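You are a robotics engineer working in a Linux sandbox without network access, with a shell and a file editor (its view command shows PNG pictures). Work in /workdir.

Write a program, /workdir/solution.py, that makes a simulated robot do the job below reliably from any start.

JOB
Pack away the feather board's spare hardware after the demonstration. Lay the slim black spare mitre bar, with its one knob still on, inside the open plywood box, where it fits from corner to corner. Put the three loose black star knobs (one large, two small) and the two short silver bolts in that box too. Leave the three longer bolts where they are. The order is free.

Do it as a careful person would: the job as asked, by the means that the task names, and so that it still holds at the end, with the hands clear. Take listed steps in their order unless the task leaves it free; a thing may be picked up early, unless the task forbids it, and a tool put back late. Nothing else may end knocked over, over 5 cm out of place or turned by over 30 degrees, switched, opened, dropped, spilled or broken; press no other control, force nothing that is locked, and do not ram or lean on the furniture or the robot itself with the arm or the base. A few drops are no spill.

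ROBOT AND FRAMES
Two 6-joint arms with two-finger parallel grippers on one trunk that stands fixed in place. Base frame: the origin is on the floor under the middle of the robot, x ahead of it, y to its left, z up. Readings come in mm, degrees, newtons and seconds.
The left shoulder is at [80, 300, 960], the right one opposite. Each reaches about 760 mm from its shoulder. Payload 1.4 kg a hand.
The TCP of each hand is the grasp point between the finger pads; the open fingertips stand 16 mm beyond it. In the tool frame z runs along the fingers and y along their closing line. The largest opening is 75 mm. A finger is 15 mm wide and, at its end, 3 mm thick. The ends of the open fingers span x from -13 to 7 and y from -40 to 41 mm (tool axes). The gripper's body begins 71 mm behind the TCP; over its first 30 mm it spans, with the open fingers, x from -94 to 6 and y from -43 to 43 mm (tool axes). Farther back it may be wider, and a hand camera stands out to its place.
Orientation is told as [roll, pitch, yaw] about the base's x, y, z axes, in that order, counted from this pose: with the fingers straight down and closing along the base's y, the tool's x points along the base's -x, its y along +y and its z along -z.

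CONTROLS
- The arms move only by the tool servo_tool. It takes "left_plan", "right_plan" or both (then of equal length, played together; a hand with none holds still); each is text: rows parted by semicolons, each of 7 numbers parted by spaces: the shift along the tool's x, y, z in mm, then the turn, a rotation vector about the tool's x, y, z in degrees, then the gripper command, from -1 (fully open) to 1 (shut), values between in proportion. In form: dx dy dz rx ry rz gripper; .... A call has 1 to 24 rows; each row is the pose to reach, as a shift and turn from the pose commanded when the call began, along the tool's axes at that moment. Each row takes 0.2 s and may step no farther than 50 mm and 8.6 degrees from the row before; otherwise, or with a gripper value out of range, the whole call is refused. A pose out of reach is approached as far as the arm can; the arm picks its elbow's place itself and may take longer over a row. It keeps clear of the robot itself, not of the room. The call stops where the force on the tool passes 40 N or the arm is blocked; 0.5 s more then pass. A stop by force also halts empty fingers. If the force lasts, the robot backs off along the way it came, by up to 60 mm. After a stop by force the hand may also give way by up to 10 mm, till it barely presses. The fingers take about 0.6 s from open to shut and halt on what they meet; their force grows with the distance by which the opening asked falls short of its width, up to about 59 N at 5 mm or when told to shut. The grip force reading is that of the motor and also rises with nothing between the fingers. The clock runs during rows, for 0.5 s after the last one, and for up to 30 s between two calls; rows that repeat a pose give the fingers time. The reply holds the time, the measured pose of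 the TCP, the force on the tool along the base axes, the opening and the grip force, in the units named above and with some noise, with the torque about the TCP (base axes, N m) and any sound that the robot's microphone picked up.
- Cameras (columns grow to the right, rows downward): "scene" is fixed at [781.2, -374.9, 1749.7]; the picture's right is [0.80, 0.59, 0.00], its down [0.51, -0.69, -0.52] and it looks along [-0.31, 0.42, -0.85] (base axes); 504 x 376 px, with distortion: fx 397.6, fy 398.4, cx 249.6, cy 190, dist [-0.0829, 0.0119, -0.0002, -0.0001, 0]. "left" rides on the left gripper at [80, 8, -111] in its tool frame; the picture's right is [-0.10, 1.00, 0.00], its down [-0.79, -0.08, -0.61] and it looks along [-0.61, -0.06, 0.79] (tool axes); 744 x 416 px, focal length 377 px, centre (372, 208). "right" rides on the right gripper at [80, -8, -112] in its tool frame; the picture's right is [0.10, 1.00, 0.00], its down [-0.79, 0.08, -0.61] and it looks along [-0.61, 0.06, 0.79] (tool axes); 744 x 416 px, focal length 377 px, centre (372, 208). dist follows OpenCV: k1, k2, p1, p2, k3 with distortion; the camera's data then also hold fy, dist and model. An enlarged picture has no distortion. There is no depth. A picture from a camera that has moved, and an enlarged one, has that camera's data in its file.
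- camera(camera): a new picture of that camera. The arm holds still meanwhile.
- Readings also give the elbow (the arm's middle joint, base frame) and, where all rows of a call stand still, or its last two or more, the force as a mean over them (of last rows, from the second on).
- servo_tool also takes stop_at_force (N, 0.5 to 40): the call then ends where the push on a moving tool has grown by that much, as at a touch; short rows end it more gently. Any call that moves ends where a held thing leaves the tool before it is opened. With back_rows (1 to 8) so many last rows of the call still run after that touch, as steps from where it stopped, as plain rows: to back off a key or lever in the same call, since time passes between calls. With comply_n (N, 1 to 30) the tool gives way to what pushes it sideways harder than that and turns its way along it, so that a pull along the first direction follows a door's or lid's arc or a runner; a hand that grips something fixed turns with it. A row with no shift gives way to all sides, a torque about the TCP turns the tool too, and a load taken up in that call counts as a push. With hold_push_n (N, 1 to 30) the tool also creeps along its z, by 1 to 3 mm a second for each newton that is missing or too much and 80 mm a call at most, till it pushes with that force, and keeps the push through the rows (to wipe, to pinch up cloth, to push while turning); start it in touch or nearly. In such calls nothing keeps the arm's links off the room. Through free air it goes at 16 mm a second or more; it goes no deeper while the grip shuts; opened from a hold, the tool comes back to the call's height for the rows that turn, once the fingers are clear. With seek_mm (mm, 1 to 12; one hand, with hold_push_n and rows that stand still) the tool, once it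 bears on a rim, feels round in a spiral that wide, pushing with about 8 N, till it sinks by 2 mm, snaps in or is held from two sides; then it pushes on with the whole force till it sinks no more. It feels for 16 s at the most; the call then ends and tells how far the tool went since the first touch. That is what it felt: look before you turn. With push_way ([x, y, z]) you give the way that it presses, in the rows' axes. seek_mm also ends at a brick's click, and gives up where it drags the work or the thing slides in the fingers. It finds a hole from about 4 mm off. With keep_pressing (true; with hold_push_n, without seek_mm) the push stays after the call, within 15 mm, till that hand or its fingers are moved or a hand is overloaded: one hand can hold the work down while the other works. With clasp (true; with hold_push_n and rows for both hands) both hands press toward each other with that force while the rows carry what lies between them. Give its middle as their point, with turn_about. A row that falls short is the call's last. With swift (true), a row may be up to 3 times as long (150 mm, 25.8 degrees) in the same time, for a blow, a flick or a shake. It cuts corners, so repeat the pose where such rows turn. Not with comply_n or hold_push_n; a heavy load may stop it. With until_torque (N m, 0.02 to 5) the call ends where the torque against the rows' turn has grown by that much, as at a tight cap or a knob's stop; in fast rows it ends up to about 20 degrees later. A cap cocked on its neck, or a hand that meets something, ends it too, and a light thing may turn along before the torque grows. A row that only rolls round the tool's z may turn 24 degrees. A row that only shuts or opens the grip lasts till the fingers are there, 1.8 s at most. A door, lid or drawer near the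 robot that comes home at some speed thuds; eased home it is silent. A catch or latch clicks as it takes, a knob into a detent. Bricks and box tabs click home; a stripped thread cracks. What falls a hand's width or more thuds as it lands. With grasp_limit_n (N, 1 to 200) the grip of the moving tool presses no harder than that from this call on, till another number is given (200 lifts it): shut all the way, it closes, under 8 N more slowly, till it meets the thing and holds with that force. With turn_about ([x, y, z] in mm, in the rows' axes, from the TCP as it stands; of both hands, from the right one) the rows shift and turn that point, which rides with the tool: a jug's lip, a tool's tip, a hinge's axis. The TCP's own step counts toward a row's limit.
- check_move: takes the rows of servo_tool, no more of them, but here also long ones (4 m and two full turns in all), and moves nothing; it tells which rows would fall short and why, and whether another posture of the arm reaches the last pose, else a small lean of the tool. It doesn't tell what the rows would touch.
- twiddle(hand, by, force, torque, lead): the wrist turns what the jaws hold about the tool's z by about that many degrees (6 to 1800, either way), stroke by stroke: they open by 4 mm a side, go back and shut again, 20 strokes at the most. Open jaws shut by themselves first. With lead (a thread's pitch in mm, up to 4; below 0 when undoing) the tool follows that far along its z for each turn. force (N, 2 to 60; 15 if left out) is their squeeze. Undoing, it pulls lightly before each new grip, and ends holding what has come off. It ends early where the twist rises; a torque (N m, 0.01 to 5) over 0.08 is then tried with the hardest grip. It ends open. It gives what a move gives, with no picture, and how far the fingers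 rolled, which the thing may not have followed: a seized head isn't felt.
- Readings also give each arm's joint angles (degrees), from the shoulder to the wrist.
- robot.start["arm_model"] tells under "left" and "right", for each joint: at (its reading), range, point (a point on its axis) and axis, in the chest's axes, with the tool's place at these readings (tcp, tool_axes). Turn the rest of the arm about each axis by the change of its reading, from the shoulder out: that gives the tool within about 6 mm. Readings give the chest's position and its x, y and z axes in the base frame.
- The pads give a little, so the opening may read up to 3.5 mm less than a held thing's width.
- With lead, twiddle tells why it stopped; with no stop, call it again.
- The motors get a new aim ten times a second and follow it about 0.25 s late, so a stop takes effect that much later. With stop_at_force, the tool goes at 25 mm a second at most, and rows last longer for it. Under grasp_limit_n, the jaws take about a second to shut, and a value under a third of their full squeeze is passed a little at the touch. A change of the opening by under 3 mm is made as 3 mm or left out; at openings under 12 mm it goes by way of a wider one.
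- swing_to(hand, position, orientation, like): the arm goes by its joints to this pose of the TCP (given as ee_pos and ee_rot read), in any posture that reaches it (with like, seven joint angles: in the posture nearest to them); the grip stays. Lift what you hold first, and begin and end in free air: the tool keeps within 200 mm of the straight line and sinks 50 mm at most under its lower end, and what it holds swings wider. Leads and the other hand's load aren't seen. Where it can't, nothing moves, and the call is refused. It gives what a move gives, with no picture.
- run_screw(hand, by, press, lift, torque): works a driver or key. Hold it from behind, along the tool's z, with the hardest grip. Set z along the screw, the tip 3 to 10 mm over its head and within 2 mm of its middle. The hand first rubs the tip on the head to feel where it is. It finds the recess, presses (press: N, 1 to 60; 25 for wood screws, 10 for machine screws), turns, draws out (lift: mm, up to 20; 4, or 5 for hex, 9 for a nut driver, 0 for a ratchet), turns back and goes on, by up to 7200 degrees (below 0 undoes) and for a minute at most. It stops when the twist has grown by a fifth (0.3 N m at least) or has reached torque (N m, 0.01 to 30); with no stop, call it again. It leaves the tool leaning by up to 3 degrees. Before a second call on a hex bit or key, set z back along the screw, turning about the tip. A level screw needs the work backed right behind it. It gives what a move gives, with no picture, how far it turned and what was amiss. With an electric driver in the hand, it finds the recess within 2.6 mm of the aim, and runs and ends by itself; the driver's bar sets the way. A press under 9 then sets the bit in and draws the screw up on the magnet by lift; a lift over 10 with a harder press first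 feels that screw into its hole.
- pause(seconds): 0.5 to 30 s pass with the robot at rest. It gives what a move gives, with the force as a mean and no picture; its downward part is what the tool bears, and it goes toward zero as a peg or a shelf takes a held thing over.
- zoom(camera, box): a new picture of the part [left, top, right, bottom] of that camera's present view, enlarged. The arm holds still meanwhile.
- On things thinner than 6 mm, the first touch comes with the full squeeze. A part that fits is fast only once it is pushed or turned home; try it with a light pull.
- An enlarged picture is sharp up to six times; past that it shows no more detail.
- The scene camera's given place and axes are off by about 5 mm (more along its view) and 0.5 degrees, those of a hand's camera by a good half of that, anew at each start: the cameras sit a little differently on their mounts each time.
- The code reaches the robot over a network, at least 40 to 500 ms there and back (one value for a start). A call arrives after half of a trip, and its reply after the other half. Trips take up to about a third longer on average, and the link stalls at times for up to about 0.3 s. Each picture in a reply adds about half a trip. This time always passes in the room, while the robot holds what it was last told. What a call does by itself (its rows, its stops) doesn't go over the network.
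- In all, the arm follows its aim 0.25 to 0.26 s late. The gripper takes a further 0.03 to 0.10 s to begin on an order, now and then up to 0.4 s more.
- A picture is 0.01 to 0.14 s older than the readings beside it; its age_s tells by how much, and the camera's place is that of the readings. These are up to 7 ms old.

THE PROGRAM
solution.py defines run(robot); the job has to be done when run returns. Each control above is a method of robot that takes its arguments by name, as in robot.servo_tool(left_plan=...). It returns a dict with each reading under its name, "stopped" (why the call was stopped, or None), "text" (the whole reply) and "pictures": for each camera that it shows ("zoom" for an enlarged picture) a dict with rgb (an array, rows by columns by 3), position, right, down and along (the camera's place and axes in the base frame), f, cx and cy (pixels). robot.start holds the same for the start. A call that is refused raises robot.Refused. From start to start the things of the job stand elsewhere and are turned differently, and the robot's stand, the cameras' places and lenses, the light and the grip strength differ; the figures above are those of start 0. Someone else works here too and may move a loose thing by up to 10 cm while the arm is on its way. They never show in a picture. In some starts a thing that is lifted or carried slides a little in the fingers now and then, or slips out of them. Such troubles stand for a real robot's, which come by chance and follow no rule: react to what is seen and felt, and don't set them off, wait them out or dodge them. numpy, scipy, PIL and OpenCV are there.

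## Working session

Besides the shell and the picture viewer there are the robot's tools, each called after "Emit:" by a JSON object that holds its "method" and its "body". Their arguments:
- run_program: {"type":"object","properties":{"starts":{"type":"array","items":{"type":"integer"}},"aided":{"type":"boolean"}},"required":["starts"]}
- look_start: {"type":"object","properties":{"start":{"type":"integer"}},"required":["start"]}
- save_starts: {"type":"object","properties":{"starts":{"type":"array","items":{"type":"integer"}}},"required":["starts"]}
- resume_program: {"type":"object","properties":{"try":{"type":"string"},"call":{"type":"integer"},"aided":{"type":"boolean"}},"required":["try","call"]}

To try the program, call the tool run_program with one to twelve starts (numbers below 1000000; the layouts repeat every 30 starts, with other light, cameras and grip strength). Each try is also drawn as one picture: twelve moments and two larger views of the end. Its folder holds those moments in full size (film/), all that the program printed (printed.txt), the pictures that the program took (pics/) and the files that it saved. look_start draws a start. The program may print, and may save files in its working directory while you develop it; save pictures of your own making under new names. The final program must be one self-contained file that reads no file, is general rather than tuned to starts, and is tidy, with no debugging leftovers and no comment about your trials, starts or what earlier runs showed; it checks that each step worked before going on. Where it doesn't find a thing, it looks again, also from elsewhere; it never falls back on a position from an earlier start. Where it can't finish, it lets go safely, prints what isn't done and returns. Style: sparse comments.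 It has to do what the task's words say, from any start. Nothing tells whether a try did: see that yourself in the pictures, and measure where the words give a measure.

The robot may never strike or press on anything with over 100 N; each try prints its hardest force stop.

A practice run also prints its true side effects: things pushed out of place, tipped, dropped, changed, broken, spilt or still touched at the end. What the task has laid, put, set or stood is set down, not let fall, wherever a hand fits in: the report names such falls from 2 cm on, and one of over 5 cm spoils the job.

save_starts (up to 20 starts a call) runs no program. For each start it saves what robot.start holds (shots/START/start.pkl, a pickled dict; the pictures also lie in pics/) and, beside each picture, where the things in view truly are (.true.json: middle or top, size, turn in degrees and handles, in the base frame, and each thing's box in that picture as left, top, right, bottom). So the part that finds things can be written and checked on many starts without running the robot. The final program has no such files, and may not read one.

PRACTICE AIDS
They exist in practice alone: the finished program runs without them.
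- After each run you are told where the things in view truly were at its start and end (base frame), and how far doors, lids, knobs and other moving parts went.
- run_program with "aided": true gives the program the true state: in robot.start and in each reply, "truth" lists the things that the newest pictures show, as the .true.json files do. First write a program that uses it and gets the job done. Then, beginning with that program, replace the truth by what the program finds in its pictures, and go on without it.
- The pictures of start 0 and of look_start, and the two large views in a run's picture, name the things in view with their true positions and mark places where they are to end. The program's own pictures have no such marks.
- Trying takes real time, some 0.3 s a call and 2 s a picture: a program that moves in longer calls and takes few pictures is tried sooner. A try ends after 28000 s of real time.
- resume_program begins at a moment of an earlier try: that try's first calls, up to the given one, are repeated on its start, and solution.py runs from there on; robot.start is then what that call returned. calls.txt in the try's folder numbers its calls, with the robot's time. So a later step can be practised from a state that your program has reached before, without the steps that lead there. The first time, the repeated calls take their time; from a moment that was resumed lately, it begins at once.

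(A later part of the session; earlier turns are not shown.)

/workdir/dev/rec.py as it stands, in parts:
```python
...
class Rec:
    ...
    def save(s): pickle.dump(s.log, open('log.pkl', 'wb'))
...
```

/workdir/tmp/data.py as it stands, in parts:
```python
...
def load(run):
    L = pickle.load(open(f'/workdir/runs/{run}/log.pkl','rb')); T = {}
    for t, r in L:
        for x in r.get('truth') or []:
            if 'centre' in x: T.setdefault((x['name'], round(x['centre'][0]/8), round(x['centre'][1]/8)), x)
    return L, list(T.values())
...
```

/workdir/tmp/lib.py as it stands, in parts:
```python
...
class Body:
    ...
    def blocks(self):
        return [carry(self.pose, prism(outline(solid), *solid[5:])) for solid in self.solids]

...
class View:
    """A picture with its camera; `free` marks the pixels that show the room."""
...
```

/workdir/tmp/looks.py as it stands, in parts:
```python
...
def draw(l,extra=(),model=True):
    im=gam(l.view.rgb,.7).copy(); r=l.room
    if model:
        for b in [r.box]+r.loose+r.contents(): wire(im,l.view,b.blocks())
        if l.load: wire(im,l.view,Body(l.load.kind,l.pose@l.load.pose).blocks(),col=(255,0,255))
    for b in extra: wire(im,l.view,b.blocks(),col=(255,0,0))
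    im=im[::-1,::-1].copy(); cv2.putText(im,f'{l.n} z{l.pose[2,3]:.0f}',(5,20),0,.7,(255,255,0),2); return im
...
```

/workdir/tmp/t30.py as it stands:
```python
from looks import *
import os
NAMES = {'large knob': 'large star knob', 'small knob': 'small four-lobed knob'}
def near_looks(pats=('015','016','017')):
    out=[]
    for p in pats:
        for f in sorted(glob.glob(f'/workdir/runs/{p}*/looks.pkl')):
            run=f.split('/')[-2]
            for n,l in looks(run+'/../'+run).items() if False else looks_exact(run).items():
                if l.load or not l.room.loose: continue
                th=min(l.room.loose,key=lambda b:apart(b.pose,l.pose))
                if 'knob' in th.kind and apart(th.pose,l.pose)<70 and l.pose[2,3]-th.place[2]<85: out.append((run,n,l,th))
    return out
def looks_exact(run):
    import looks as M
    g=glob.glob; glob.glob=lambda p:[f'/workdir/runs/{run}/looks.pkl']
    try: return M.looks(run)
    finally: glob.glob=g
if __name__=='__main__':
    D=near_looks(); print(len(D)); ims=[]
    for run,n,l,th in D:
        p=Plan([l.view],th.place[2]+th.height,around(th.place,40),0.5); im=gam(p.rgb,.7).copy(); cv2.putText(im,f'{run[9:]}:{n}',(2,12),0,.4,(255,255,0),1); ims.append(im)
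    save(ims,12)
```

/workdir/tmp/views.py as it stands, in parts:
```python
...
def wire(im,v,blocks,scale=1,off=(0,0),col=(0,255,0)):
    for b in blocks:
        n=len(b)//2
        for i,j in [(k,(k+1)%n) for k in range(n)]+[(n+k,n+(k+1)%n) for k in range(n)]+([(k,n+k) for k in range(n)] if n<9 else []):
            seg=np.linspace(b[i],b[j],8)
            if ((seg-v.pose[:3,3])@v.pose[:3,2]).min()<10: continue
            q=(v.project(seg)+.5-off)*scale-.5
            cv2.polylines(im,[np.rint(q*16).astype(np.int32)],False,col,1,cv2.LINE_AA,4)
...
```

```bash
cd /workdir && head -24 runs/020_start77/notes.txt | tr -s ' ' | cut -c1-170; cd tmp; python3 - <<'E'
from t30 import *
ims=[]
log=pickle.load(open('/workdir/runs/020_start77/log.pkl','rb'))
w=[r['pictures']['scene'] for c,kw,r in log if c=='camera' and kw['camera']=='scene'][0]; v=View(w); K=looks_exact('020_start77'); r=list(K.values())[0].room
im=v.rgb.astype(np.uint8).copy()
for b in (r.box,r.panel,r.board): wire(im,v,b.blocks())
ims.append(cv2.resize(im,None,fx=1.6,fy=1.6))
log=pickle.load(open('/workdir/runs/020_start63/log.pkl','rb'))
w=[r['pictures']['scene'] for c,kw,r in log[44:] if c=='camera' and kw['camera']=='scene'][1]; ims.append(cv2.resize(w['rgb'],None,fx=1.6,fy=1.6))
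for m in range(39,47):
    q=log[m][2]; print(m,log[m][0],q.get('t'),q.get('left_ee_pos'),q.get('left_opening'),len(log[m][1].get('left_plan','').split(';')),[(t['centre'],t.get('tilt'),t.get('foot_top_z')) for t in q.get('truth') or [] if t['name']=='spare mitre bar' and 'centre' in t])
K=looks_exact('020_start63'); ims+=[draw(K[n]) for n in list(K)[5:7]]
save(ims,2)
E
```

```text
[11] notice 1.5 small knob [ 586.8 -369.2 870. ]
[11] notice 1.06 large knob [562.8 238.6 870. ]
[11] notice 0.94 long bolt [646.6 216.6 890. ]
[11] notice 0.92 long bolt [650.4 238.6 890. ]
[11] notice 0.87 long bolt [628.2 188.8 890. ]
[11] notice 0.81 short bolt [472.6 262.8 870. ]
[11] notice 0.79 long bolt [631. 180.6 890. ]
[11] notice 0.68 short bolt [444.2 133. 870. ]
[11] notice 0.65 short bolt [ 445. -210.4 870. ]
[11] box [505. -65. 933.] yaw 90 err [-4.7 4.6] true yaw 90 tilt 0 z [870.0, 933.0] board [ 566. -225. 1022.] -1.5 panel [715.4 130.2 890. ]
[11] small knob [ 587. -369. 870.] yaw 84 err [-6.2 3.8] true yaw -50 tilt 0 z [870.0, 897.0]
[11] large knob [563. 239. 870.] yaw 40 err [-14.2 28.6] true yaw 110 tilt 0 z [890.0, 920.0]
[11] long bolt [647. 217. 890.] yaw -15 err [11.6 33.6] true yaw -94 tilt 93 z [885.0, 904.0]
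[11] long bolt [650. 239. 890.] yaw -27
[11] long bolt [628. 189. 890.] yaw -9 err [-6.8 5.8] true yaw -94 tilt 93 z [885.0, 904.0]
[11] short bolt [ 445. -210. 870.] yaw -105 err [-7. 7.6] true yaw -180 tilt 95 z [865.0, 884.0]
[11] short bolt [473. 263. 870.] yaw -63
[11] short bolt [444. 133. 870.] yaw 102 err [-17.8 30. ] true yaw 179 tilt 95 z [884.0, 904.0]
[15] cal right [ 344.9 -171.2 1098.5] 1.0 278 [-13.1 7.1 11.3 1.6 -2.6 -1.3]
[18] cal right [ 408.2 -200.8 1029.6] 1.0 273 [-2.4 -8.2 -3.5 0. -0.7 -0.1]
[21] cal right [ 343.4 -54.3 1060.9] 0.99 276 [-3.5 7.6 -2.6 -0.1 0.1 0.1]
[29] cal left [ 374.6 90.1 1098.8] 1.0 286 [-9.6 4.5 3.5 1.4 -1.7 -0. ]
[32] cal left [ 355.4 -42.4 1032.5] 1.0 288 [-3. -3.4 -5.1 0.3 0.2 -0.2]
[35] cal left [ 439.3 99.7 1056. ] 1.0 279 [ 0.3 3.8 0.6 -0. -0.3 0. ]
39 servo_tool 76.2 [573.6, 193.9, 904.6] 17.6 3 [([590.0, 180.0, 919.0], 0, [891.0, 948.0])]
40 servo_tool 78.1 [568.5, 197.8, 914.7] 17.6 4 [([585.0, 183.0, 929.0], 1, [899.0, 958.0])]
41 servo_tool 80.5 [545.2, 211.5, 972.6] 17.6 6 [([562.0, 197.0, 987.0], 1, [958.0, 1016.0])]
42 camera None None None 1 [([562.0, 197.0, 987.0], 1, [958.0, 1016.0])]
43 servo_tool 93.7 [520.1, 46.0, 975.6] 0.0 13 [([574.0, 67.0, 915.0], 177, [884.0, 947.0])]
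44 servo_tool 95.3 [520.1, 46.1, 975.6] 0.0 3 [([574.0, 67.0, 915.0], 177, [884.0, 947.0])]
45 camera None None None 1 [([574.0, 67.0, 915.0], 177, [884.0, 947.0])]
46 servo_tool 103.3 [273.1, 426.9, 1036.0] 0.0 22 [([574.0, 67.0, 915.0], 177, [884.0, 947.0])]
```

View /workdir/tmp/a.png

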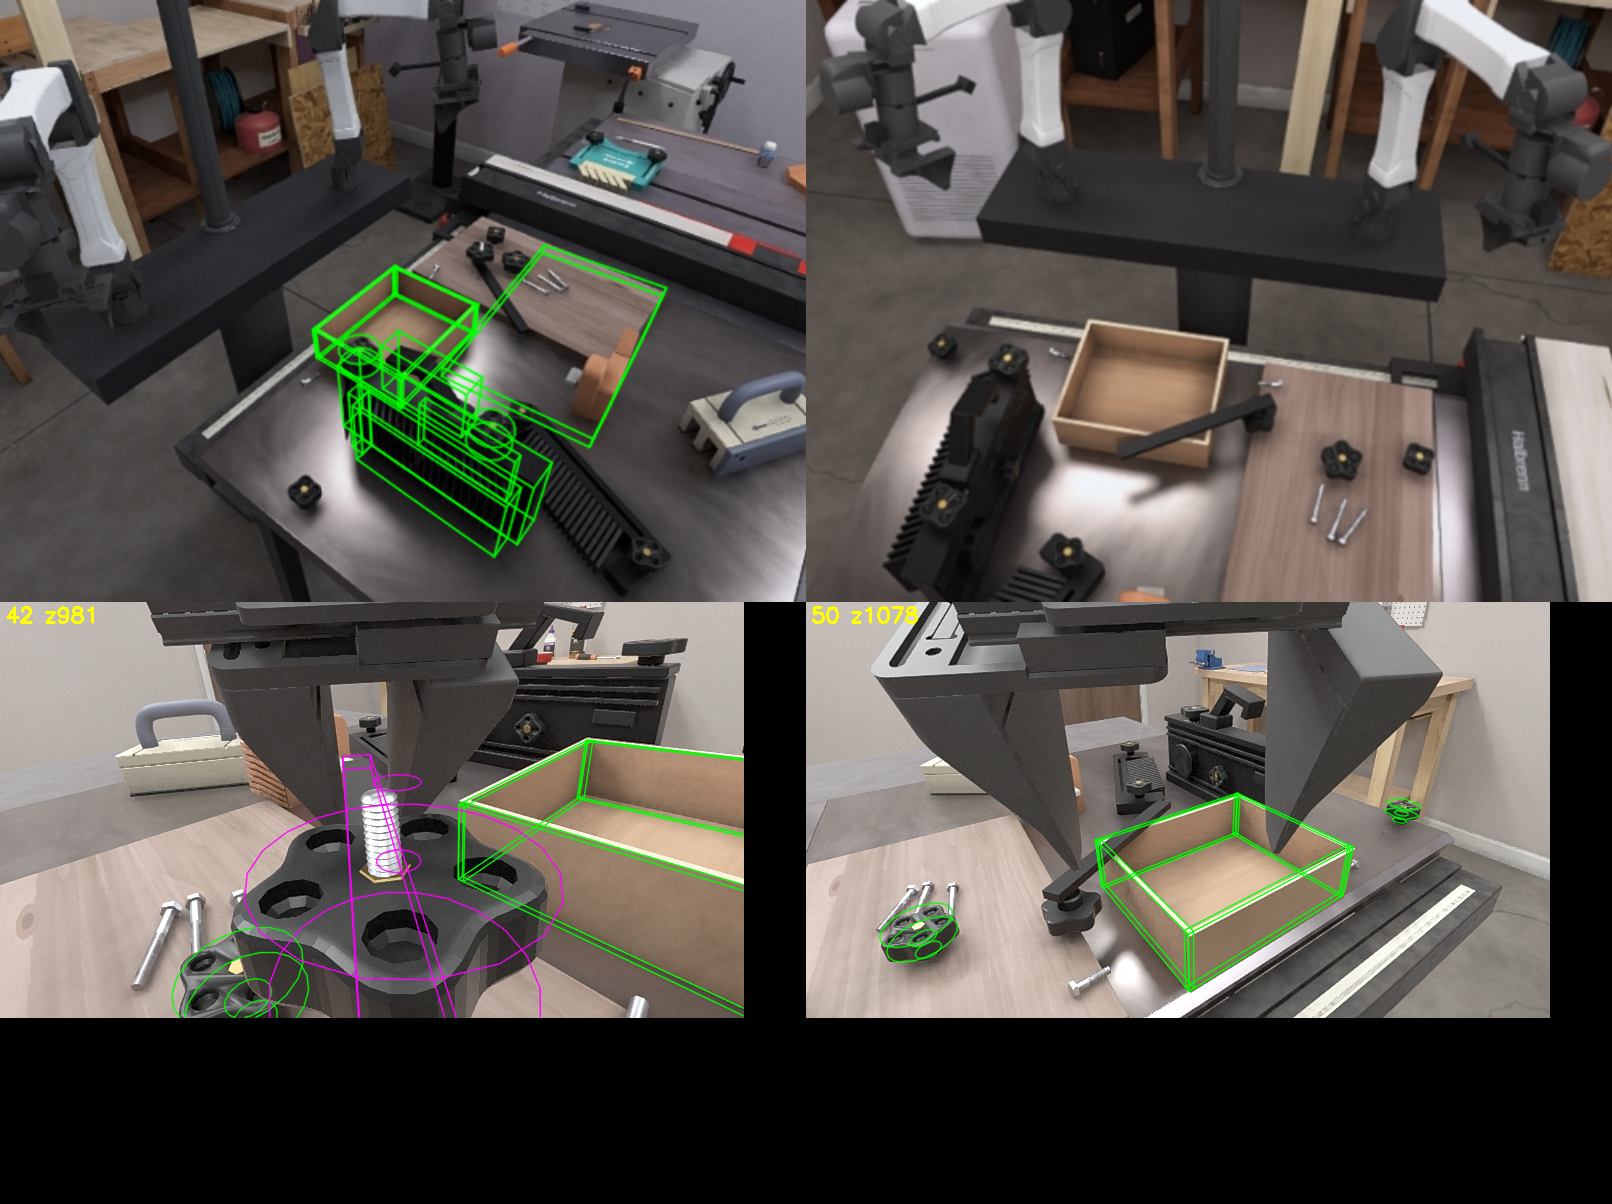

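```bash
cd /workdir && wc -l src/*.py dev/*.py && cat build.py
```

```text
  263 src/a_geometry.py
  211 src/b_view.py
  219 src/bb_find.py
  196 src/c_arm.py
  203 src/d_plan.py
  468 src/e_job.py
   11 dev/conv.py
   21 dev/drop.py
    1 dev/dropcfg.py
   25 dev/main.py
   15 dev/rec.py
   20 dev/tiles.py
 1653 total
import glob, sys
src = ''.join(open(f).read() for f in sorted(glob.glob('/workdir/src/*.py')))
open('/workdir/tmp/lib.py', 'w').write(src)
if len(sys.argv) > 1:
    extra = ''.join(open(f'/workdir/dev/{n}.py').read() for n in sys.argv[1:] if n != 'final')
    open('/workdir/solution.py', 'w').write(src + extra)
```

```bash
cd /workdir && cat src/a_geometry.py src/b_view.py
```

```text
"""Pack the spare mitre bar, three star knobs and two short bolts into the plywood box.

Lengths are in mm, angles in degrees, poses are 4x4 matrices in the base frame.
"""
import copy
from collections import Counter, namedtuple

import cv2
import numpy as np
from scipy.ndimage import map_coordinates
from scipy.optimize import least_squares
from scipy.spatial.transform import Rotation

TABLE_Z, PANEL_Z, FLOOR_Z, RIM_Z = 870.0, 890.0, 875.0, 933.0
BOARD_Z, HOVER_Z = 1022.0, 980.0
PANEL_HALF = (203.0, 123.0)
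BOX_OUTER, BOX_INNER = (105.0, 87.5), (100.0, 82.5)
BAR_BALANCE = 16.0
RANDOM = np.random.default_rng(0)


# ---------------------------------------------------------------- geometry

def frame(position=(0, 0, 0), rotation=None):
    position = np.asarray(position, float)
    rotation = np.eye(3) if rotation is None else rotation
    pose = np.zeros(np.broadcast_shapes(position.shape[:-1], rotation.shape[:-2]) + (4, 4))
    pose[..., :3, :3], pose[..., :3, 3], pose[..., 3, 3] = rotation, position, 1
    return pose


def turn(axes, *angles):
    angles = np.stack(np.broadcast_arrays(*angles), -1)
    spin = Rotation.from_euler(axes, angles.reshape(-1, len(axes)), degrees=True)
    return spin.as_matrix().reshape(angles.shape[:-1] + (3, 3))


def flat(x, y, z, yaw):
    return frame(np.stack(np.broadcast_arrays(x, y, z), -1), turn('z', yaw))


def carry(pose, points):
    return points @ np.swapaxes(pose[..., :3, :3], -1, -2) + pose[..., None, :3, 3]


def inverse(pose):
    return np.linalg.inv(pose)


def shifted(pose, by):
    pose = pose.copy()
    pose[..., :3, 3] += by
    return pose


def nudged(pose, step, pivot):
    """The pose after a shift step[:3] and a turn step[3:] about the pivot."""
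    spin = Rotation.from_rotvec(step[..., 3:], degrees=True).as_matrix()
    return frame(pivot + step[..., :3] - spin @ pivot, spin) @ pose


def difference(a, b):
    spin = Rotation.from_matrix(a[..., :3, :3] @ np.swapaxes(b[..., :3, :3], -1, -2))
    return np.concatenate([a[..., :3, 3] - b[..., :3, 3], spin.as_rotvec(degrees=True)], -1)


def yaw_of(pose):
    return np.degrees(np.arctan2(pose[..., 1, 0], pose[..., 0, 0]))


def tilt_of(pose):
    return np.degrees(np.arccos(np.clip(pose[..., 2, 2], -1, 1)))


def levelled(pose, z):
    return flat(pose[0, 3], pose[1, 3], z, yaw_of(pose))


def apart(a, b):
    return np.hypot(*(a[:2, 3] - b[:2, 3]))


def wrap(angle, period):
    return (angle + period / 2) % period - period / 2


def unit(v):
    return v / np.maximum(np.linalg.norm(v, axis=-1, keepdims=True), 1e-9)


def grid(*axes):
    return [a.ravel().astype(float) for a in np.meshgrid(*axes, indexing='ij')]


def rectangle(x0, x1, y0, y1, step=None):
    """Counter-clockwise outline, with a point about every step."""
    corners = np.array([[x0, y0], [x1, y0], [x1, y1], [x0, y1]], float)
    if step is None:
        return corners
    return np.vstack([np.linspace(a, b, int(np.ceil(np.linalg.norm(b - a) / step)), endpoint=False)
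                      for a, b in zip(corners, np.roll(corners, -1, 0))])


def centred(half, step=None):
    return rectangle(-half[0], half[0], -half[1], half[1], step)


def circle(radius, x=0.0, y=0.0, count=16):
    angle = np.linspace(0, 2 * np.pi, count, endpoint=False)
    return np.c_[x + radius * np.cos(angle), y + radius * np.sin(angle)]


def at_height(outline, z):
    return np.c_[outline, np.full(len(outline), z)]


def prism(outline, *heights):
    return np.vstack([at_height(outline, z) for z in heights])


# ---------------------------------------------------------------- shapes

def walls(inner, outer, low):
    return [(-outer[0], outer[0], inner[1], outer[1], 0, low, 0), (-outer[0], outer[0], -outer[1], -inner[1], 0, low, 0),
            (inner[0], outer[0], -outer[1], outer[1], 0, low, 0), (-outer[0], -inner[0], -outer[1], outer[1], 0, low, 0)]


# Upright solids: a rectangle x0, x1, y0, y1, grown by a radius, between two heights.
SHAPES = {
    'bar': [(-107.5, 107.5, -9.5, 9.5, 0, 0, 9.5), (88, 88, 0, 0, 27, 15, 41), (88, 88, 0, 0, 4, 41, 56)],
    'large knob': [(0, 0, 0, 0, 10, 0, 14), (0, 0, 0, 0, 26.5, 14, 30)],
    'small knob': [(0, 0, 0, 0, 9, 0, 12), (-9, 9, -9, 9, 9, 12, 27)],
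    'short bolt': [(-17, 12, -4, 4, 0, 0, 9), (12, 17, -6.5, 6.5, 0, 0, 12)],
    'long bolt': [(-30, 25, -4, 4, 0, 0, 9), (25, 30, -6.5, 6.5, 0, 0, 12)],
    'box': walls(BOX_INNER, BOX_OUTER, TABLE_Z - RIM_Z),
    'panel': [(-PANEL_HALF[0], PANEL_HALF[0], -PANEL_HALF[1], PANEL_HALF[1], 0, TABLE_Z - PANEL_Z, 0)],
    'tall board': [(-20, 272, -23, 19, 0, -152, -24), (34, 258, -54, -23, 0, -152, -36), (16, 34, -42, -23, 0, -152, -36),
                   (0, 0, 0, 0, 27, -24, 1), (200, 200, 0, 0, 27, -24, 1), (52, 172, -16, 16, 0, -24, 52),
                   (85, 230, 19, 32, 0, -152, -62)],
}


def outline(solid, step=None):
    x0, x1, y0, y1, radius = solid[:5]
    if not radius:
        return rectangle(x0, x1, y0, y1, step)
    ring = circle(radius, count=20 if step is None else max(8, int(6.3 * radius / step)))
    return ring + np.where(ring > 0, (x1, y1), (x0, y0))


class Body:
    def __init__(self, kind, pose, solids=None):
        self.kind, self.pose, self.solids = kind, pose, solids or SHAPES[kind]
        self.height = max(solid[6] for solid in self.solids)

    @property
    def place(self):
        return self.pose[:3, 3]

    def cloud(self, step=7):
        return np.vstack([prism(outline(solid, step), *solid[5:]) for solid in self.solids])

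    def blocks(self):
        return [carry(self.pose, prism(outline(solid), *solid[5:])) for solid in self.solids]

    def gap(self, clouds, far=30.0):
        """Least distance from each cloud of points, below zero where they overlap."""
        points, gaps = clouds.reshape(-1, 3), np.full(len(clouds), far)
        for block, (x0, x1, y0, y1, radius, _, top) in zip(self.blocks(), self.solids):
            near = np.flatnonzero(points[:, 2] < block[:, 2].max() + far)
            near = near[((points[near, :2] > block[:, :2].min(0) - far)
                         & (points[near, :2] < block[:, :2].max(0) + far)).all(1)]
            x, y, z = carry(inverse(self.pose), points[near]).T
            dx, dy = np.maximum(x0 - x, x - x1), np.maximum(y0 - y, y - y1)
            beside = corner_distance(dx, dy) - radius
            np.minimum.at(gaps, near // clouds.shape[1], corner_distance(beside, z - top))
        return gaps


def corner_distance(a, b):
    return np.hypot(np.maximum(a, 0), np.maximum(b, 0)) + np.minimum(np.maximum(a, b), 0)


FINGER_Z = (-62, -52, -42, -22, -2, 16)
FINGER_FRONT = (-94, -92, -62, -40, -22, -6)
FINGER_THICK = (28, 28, 25, 17, 9, 3.5)
FINGERS_DOWN = np.diag([-1.0, 1.0, -1.0])
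WIDEST = 75.0


def attitude(heading, lean, sway=0.0):
    """Fingers leaning toward the heading and swayed to its left, closing across it."""
    return turn('ZXY', heading, sway, -np.asarray(lean)) @ FINGERS_DOWN


def finger_slice(z, opening, side, step=None):
    front, thick = np.interp(z, FINGER_Z, FINGER_FRONT), np.interp(z, FINGER_Z, FINGER_THICK)
    return at_height(rectangle(front, 6, opening / 2, opening / 2 + thick, step) * [1, side], z)


def hand_blocks(opening):
    """Convex parts of the gripper that its own camera sees, in the tool frame."""
    parts = [np.vstack([finger_slice(a, opening, side), finger_slice(b, opening, side)])
             for side in (1, -1) for a, b in zip(FINGER_Z, FINGER_Z[1:])]
    half = max(46, opening / 2 + 28)
    return parts + [prism(rectangle(-94, 8, -half, half), -60, -86)]


def hand_cloud(step):
    """Points on the shut hand in the tool frame, and the way each moves as it opens."""
    finger = np.vstack([finger_slice(z, 0, 1, 1.6 * step) for z in np.arange(16, -63, -step)])
    rigid = np.vstack([prism(rectangle(-94, 8, -46, 46, 2 * step), -62, -86),
                       prism(circle(30, -44, count=10), -110, -135, -160, -190),
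                       prism(rectangle(75, 99, -20, 20, 12), -108, -132),
                       prism(rectangle(0, 75, -12, 12, 15), -114)])
    sides = np.r_[np.ones(len(finger)), -np.ones(len(finger)), np.zeros(len(rigid))]
    return np.vstack([finger, finger * [1, -1, 1], rigid]), np.outer(sides, [0, 0.5, 0])


WRIST_MOTOR = prism(circle(31, y=-168, count=10), -75, -110, -146)[:, [2, 0, 1]]


# ---------------------------------------------------------------- kinematics

class Chain:
    def __init__(self, model, chest):
        self.joints = [i for i, axis in enumerate(model['axis']) if any(axis)]
        self.rest = np.array(model['at'], float)[self.joints]
        self.limits = np.array(model['range'], float)[self.joints]
        self.points = np.array(model['point'], float)[self.joints] + chest
        self.axes = unit(np.array(model['axis'], float)[self.joints])
        self.tool = frame(np.add(model['tcp'], chest),
                          Rotation.from_matrix(np.array(model['tool_axes']).T).as_matrix())

    def links(self, q):
        """Each link's displacement from the rest posture, for postures q (n by 6)."""
        out, pose = [], np.eye(4)
        for axis, point, angle in zip(self.axes, self.points, np.radians(q - self.rest).T):
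            spin = Rotation.from_rotvec(angle[:, None] * axis).as_matrix()
            pose = pose @ frame(point - spin @ point, spin)
            out.append(pose)
        return np.stack(out, 1)

    def pose(self, q):
        return (self.links(np.atleast_2d(q))[:, -1] @ self.tool).reshape(np.shape(q)[:-1] + (4, 4))

    def solve(self, goals, seed, rounds=14):
        q = np.array(np.broadcast_to(seed, (len(goals), 6)))
        weight = np.array([1, 1, 1, 2.5, 2.5, 2.5])
        for _ in range(rounds):
            links = self.links(q)
            pose = links[:, -1] @ self.tool
            error = difference(goals, pose) * weight
            axes = np.einsum('njab,jb->nja', links[..., :3, :3], self.axes)
            pivots = np.einsum('njab,jb->nja', links[..., :3, :3], self.points) + links[..., :3, 3]
            levers = np.radians(np.cross(axes, pose[:, None, :3, 3] - pivots))
            slope = np.concatenate([levers, axes], -1) * weight
            step = np.linalg.solve(slope @ np.swapaxes(slope, 1, 2) + 0.01 * np.eye(6),
                                   slope @ error[..., None])[..., 0]
            q += step * np.minimum(1, 25 / (np.abs(step).max(1, keepdims=True) + 1e-9))
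        return q, np.linalg.norm(error, axis=1) < 0.5


# ---------------------------------------------------------------- pictures

def camera_pose(picture):
    axes = np.array([picture['right'], picture['down'], picture['along']], float).T
    return frame(picture['position'], Rotation.from_matrix(axes).as_matrix())


def square(size):
    return np.ones((size, size), np.uint8)


def warmth(rgb):
    return (rgb[..., 0] - rgb[..., 2]) / (rgb[..., 0] + 25)


def lightness(rgb):
    return np.log(rgb.mean(-1) + 12)


class View:
    """A picture with its camera; `free` marks the pixels that show the room."""

    def __init__(self, picture, correction=np.eye(4)):
        self.rgb = np.array(picture['rgb'], np.float32)
        self.pose = correction @ camera_pose(picture)
        self.focal = np.array([picture['f'], picture.get('fy', picture['f'])])
        self.centre = np.array([picture['cx'], picture['cy']])
        self.lens = picture.get('dist')
        self.size = np.array(self.rgb.shape[1::-1])
        self.free = np.ones(self.rgb.shape[:2], np.uint8)

    def project(self, points):
        local = (points - self.pose[:3, 3]) @ self.pose[:3, :3]
        xy = np.clip(local[..., :2] / np.maximum(local[..., 2:], 5), -20, 20)
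        if self.lens is not None:
            r2 = np.minimum((xy ** 2).sum(-1, keepdims=True), 1.5)
            xy = xy * (1 + r2 * (self.lens[0] + r2 * (self.lens[1] + r2 * self.lens[4])))
        return xy * self.focal + self.centre - 0.5

    def lookup(self, image, pixels):
        column, row = np.moveaxis(np.rint(pixels).astype(int), -1, 0)
        inside = (column >= 0) & (row >= 0) & (column < self.size[0]) & (row < self.size[1])
        return image[row * inside, column * inside] * inside

    def sees(self, points):
        return self.lookup(self.free, self.project(points)) > 0

    def grain(self, point):
        """Size of a pixel at the point."""
        return np.linalg.norm(point - self.pose[:3, 3]) / self.focal[0]

    def shadow(self, blocks):
        """Mask of the pixels covered by convex blocks."""
        mask = np.zeros_like(self.free)
        for block in blocks:
            if ((block - self.pose[:3, 3]) @ self.pose[:3, 2]).max() > 5:
                hull = cv2.convexHull(np.rint(16 * self.project(block)).astype(np.int32))
                cv2.fillConvexPoly(mask, hull, 1, shift=4)
        return mask

    def without(self, blocks, margin=2):
        view = copy.copy(self)
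        view.free = self.free * (1 - cv2.dilate(self.shadow(blocks), square(2 * margin + 1)))
        return view

    def smooth(self, sigma):
        return cv2.GaussianBlur(self.rgb, (0, 0), sigma)


class Plan:
    """The top view of a level plane, put together from views; later ones lie on top."""

    def __init__(self, views, z, area, step):
        self.z, self.step = z, step
        x, y = np.meshgrid(np.arange(area[0], area[1], step), np.arange(area[2], area[3], step))
        self.points = np.stack([x, y, np.full_like(x, z)], -1)
        self.rgb = np.zeros(x.shape + (3,), np.float32)
        self.free, self.covered = np.zeros((2,) + x.shape, bool)
        for view in views:
            pixels = view.project(self.points).astype(np.float32)
            blur = 0.4 * step / view.grain(self.points[len(x) // 2, x.shape[1] // 2])
            part = cv2.remap(view.smooth(max(blur, 0.3)), pixels, None, cv2.INTER_LINEAR,
                             borderMode=cv2.BORDER_REPLICATE)
            free, covered = view.lookup(view.free, pixels) > 0, view.lookup(np.ones_like(view.free), pixels) > 0
            use = free | covered & ~self.free | ~self.covered
            self.rgb[use] = part[use]
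            self.free |= free
            self.covered |= covered

    def blurred(self, image, sigma):
        return cv2.GaussianBlur(image, (0, 0), sigma / self.step)

    def stencil(self, outlines, yaw=0.0):
        """Averaging kernel for what lies within an odd number of the outlines."""
        half = int(max(np.linalg.norm(o, axis=1).max() for o in outlines) / self.step) + 2
        kernel = np.zeros((8 * half + 4,) * 2, np.float32)
        cv2.fillPoly(kernel, [np.rint(4 * (o @ turn('z', yaw)[:2, :2].T / self.step + half) + 1.5).astype(np.int32)
                              for o in outlines], 1)
        kernel = cv2.resize(kernel, (2 * half + 1,) * 2, interpolation=cv2.INTER_AREA)
        return kernel / kernel.sum()

    def mean(self, image, outlines, yaw=0.0):
        return cv2.filter2D(image.astype(np.float32), -1, self.stencil(outlines, yaw), borderType=cv2.BORDER_CONSTANT)

    def seen_mean(self, image, outlines, yaw=0.0):
        """The mean over the visible part, and that part's share."""
        share = self.mean(self.free, outlines, yaw)
        return self.mean(image * self.free, outlines, yaw) / np.maximum(share, 0.02), share

    def sample(self, image, points):
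        column, row = np.moveaxis((points[..., :2] - self.points[0, 0, :2]) / self.step, -1, 0)
        return map_coordinates(image.astype(np.float32), [row, column], order=1)

    def peaks(self, score, yaws, spacing, least, count=8):
        """The best places as (value, pose), where score(yaw) is a map."""
        best, angles, found = np.full(self.free.shape, -np.inf), np.zeros(self.free.shape), []
        for yaw in yaws:
            values = score(yaw)
            angles[values > best] = yaw
            best = np.maximum(best, values)
        while len(found) < count and best.max() > least:
            at = np.unravel_index(best.argmax(), best.shape)
            found.append((float(best[at]), flat(*self.points[at], angles[at])))
            best[np.linalg.norm(self.points - self.points[at], axis=-1) < spacing] = -np.inf
        return found


def sides(half, count):
    """Points on a rectangle's sides, with the sides' directions and outward normals."""
    t = np.linspace(-0.94, 0.94, count)[:, None]
    points, along, outward = [], [], []
    for x, y in ((1, 0), (0, 1), (-1, 0), (0, -1)):
        points.append((np.array([x, y]) + t * [-y, x]) * half)
        along.append(np.tile([-y, x, 0.0], (count, 1)))
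        outward.append(np.tile([x, y, 0.0], (count, 1)))
    return at_height(np.vstack(points), 0.0), np.vstack(along), np.vstack(outward)


def rectangle_edges(*rectangles):
    """Edges of rectangles (half sizes, 1 if brighter outside or else -1)."""
    parts = [(*sides(half, 36), sign) for half, sign in rectangles]
    points, along, bright = (np.vstack(part) for part in zip(*[(p, a, sign * o) for p, a, o, sign in parts]))

    def edges(view, pose):
        pixels, ahead, aside = (view.project(carry(pose, points + step)) for step in (0, along, bright))
        normals = unit((ahead - pixels)[:, ::-1] * [1, -1])
        return points, normals * np.sign(((aside - pixels) * normals).sum(1))[:, None]

    return edges


def silhouette_edges(solids):
    """Edges of a dark body's outline."""
    points = np.vstack([prism(outline(solid, 2), *np.linspace(*solid[5:], 7 if solid[4] else 2)) for solid in solids])

    def edges(view, pose):
        mask = cv2.GaussianBlur(view.shadow(Body('', pose, solids).blocks()).astype(np.float32), (0, 0), 1.5)
        pixels = view.project(carry(pose, points))
        cover, down, right = (map_coordinates(image, pixels.T[::-1], order=1) for image in (mask, *np.gradient(mask)))
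        rim = np.flatnonzero((cover > 0.2) & (cover < 0.72))
        rim = rim[np.unique(pixels[rim] // 2, axis=0, return_index=True)[1]]
        return points[rim], -unit(np.c_[right, down][rim])

    return edges


def find_edges(view, image, pixels, normals, reach):
    """Search along the normals for the nearest strong step up in the image."""
    offsets = np.arange(-reach - 1, reach + 1.01, 0.25)
    line = pixels[:, None] + offsets[:, None] * normals[:, None]
    profile = map_coordinates(image, [line[..., 1], line[..., 0]], order=1, mode='nearest')
    step, offsets = profile[:, 8:] - profile[:, :-8], offsets[4:-4]
    best = (step * np.exp(-0.5 * (offsets / reach) ** 2)).argmax(1)
    seen = view.lookup(view.free, line).all(1)
    return pixels + offsets[best, None] * normals, seen, seen & (step[np.arange(len(best)), best] > 9)


Fit = namedtuple('Fit', 'pose share count')


def fit_edges(sights, edges, pose, spread, pivot, reaches):
    """Fit a pose to edges in sights, which are pairs of a view and a grey image.

    The spread of the shift and of the turn about the pivot is given along the pose's own axes.
    Returns the pose with the share and number of the visible edge points that agree.
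    """
    step, pivot, spread = np.zeros(6), carry(inverse(pose), pivot[None])[0], np.array(spread, float)

    def moved(step):
        return pose @ nudged(np.eye(4), step, pivot)

    def misfit(step):
        return np.concatenate([((view.project(carry(moved(step), points)) - found) * normals).sum(1)
                               for view, points, found, normals in matches])

    def cost(step):
        error = misfit(step) / max(0.7, reach / 5)
        return np.r_[np.sign(error) * np.sqrt(np.log1p(error ** 2)), 1.5 * step / spread]

    for reach in reaches:
        matches, visible = [], 0
        for view, image in sights:
            points, normals = edges(view, moved(step))
            found, seen, good = find_edges(view, image, view.project(carry(moved(step), points)), normals, reach)
            matches.append((view, points[good], found[good], normals[good]))
            visible += seen.sum()
        step = least_squares(cost, step, x_scale=spread, max_nfev=15).x
    agree = int((np.abs(misfit(step)) < 0.47 * reaches[-1]).sum())
    return Fit(moved(step), agree / max(visible, 1), agree)
```

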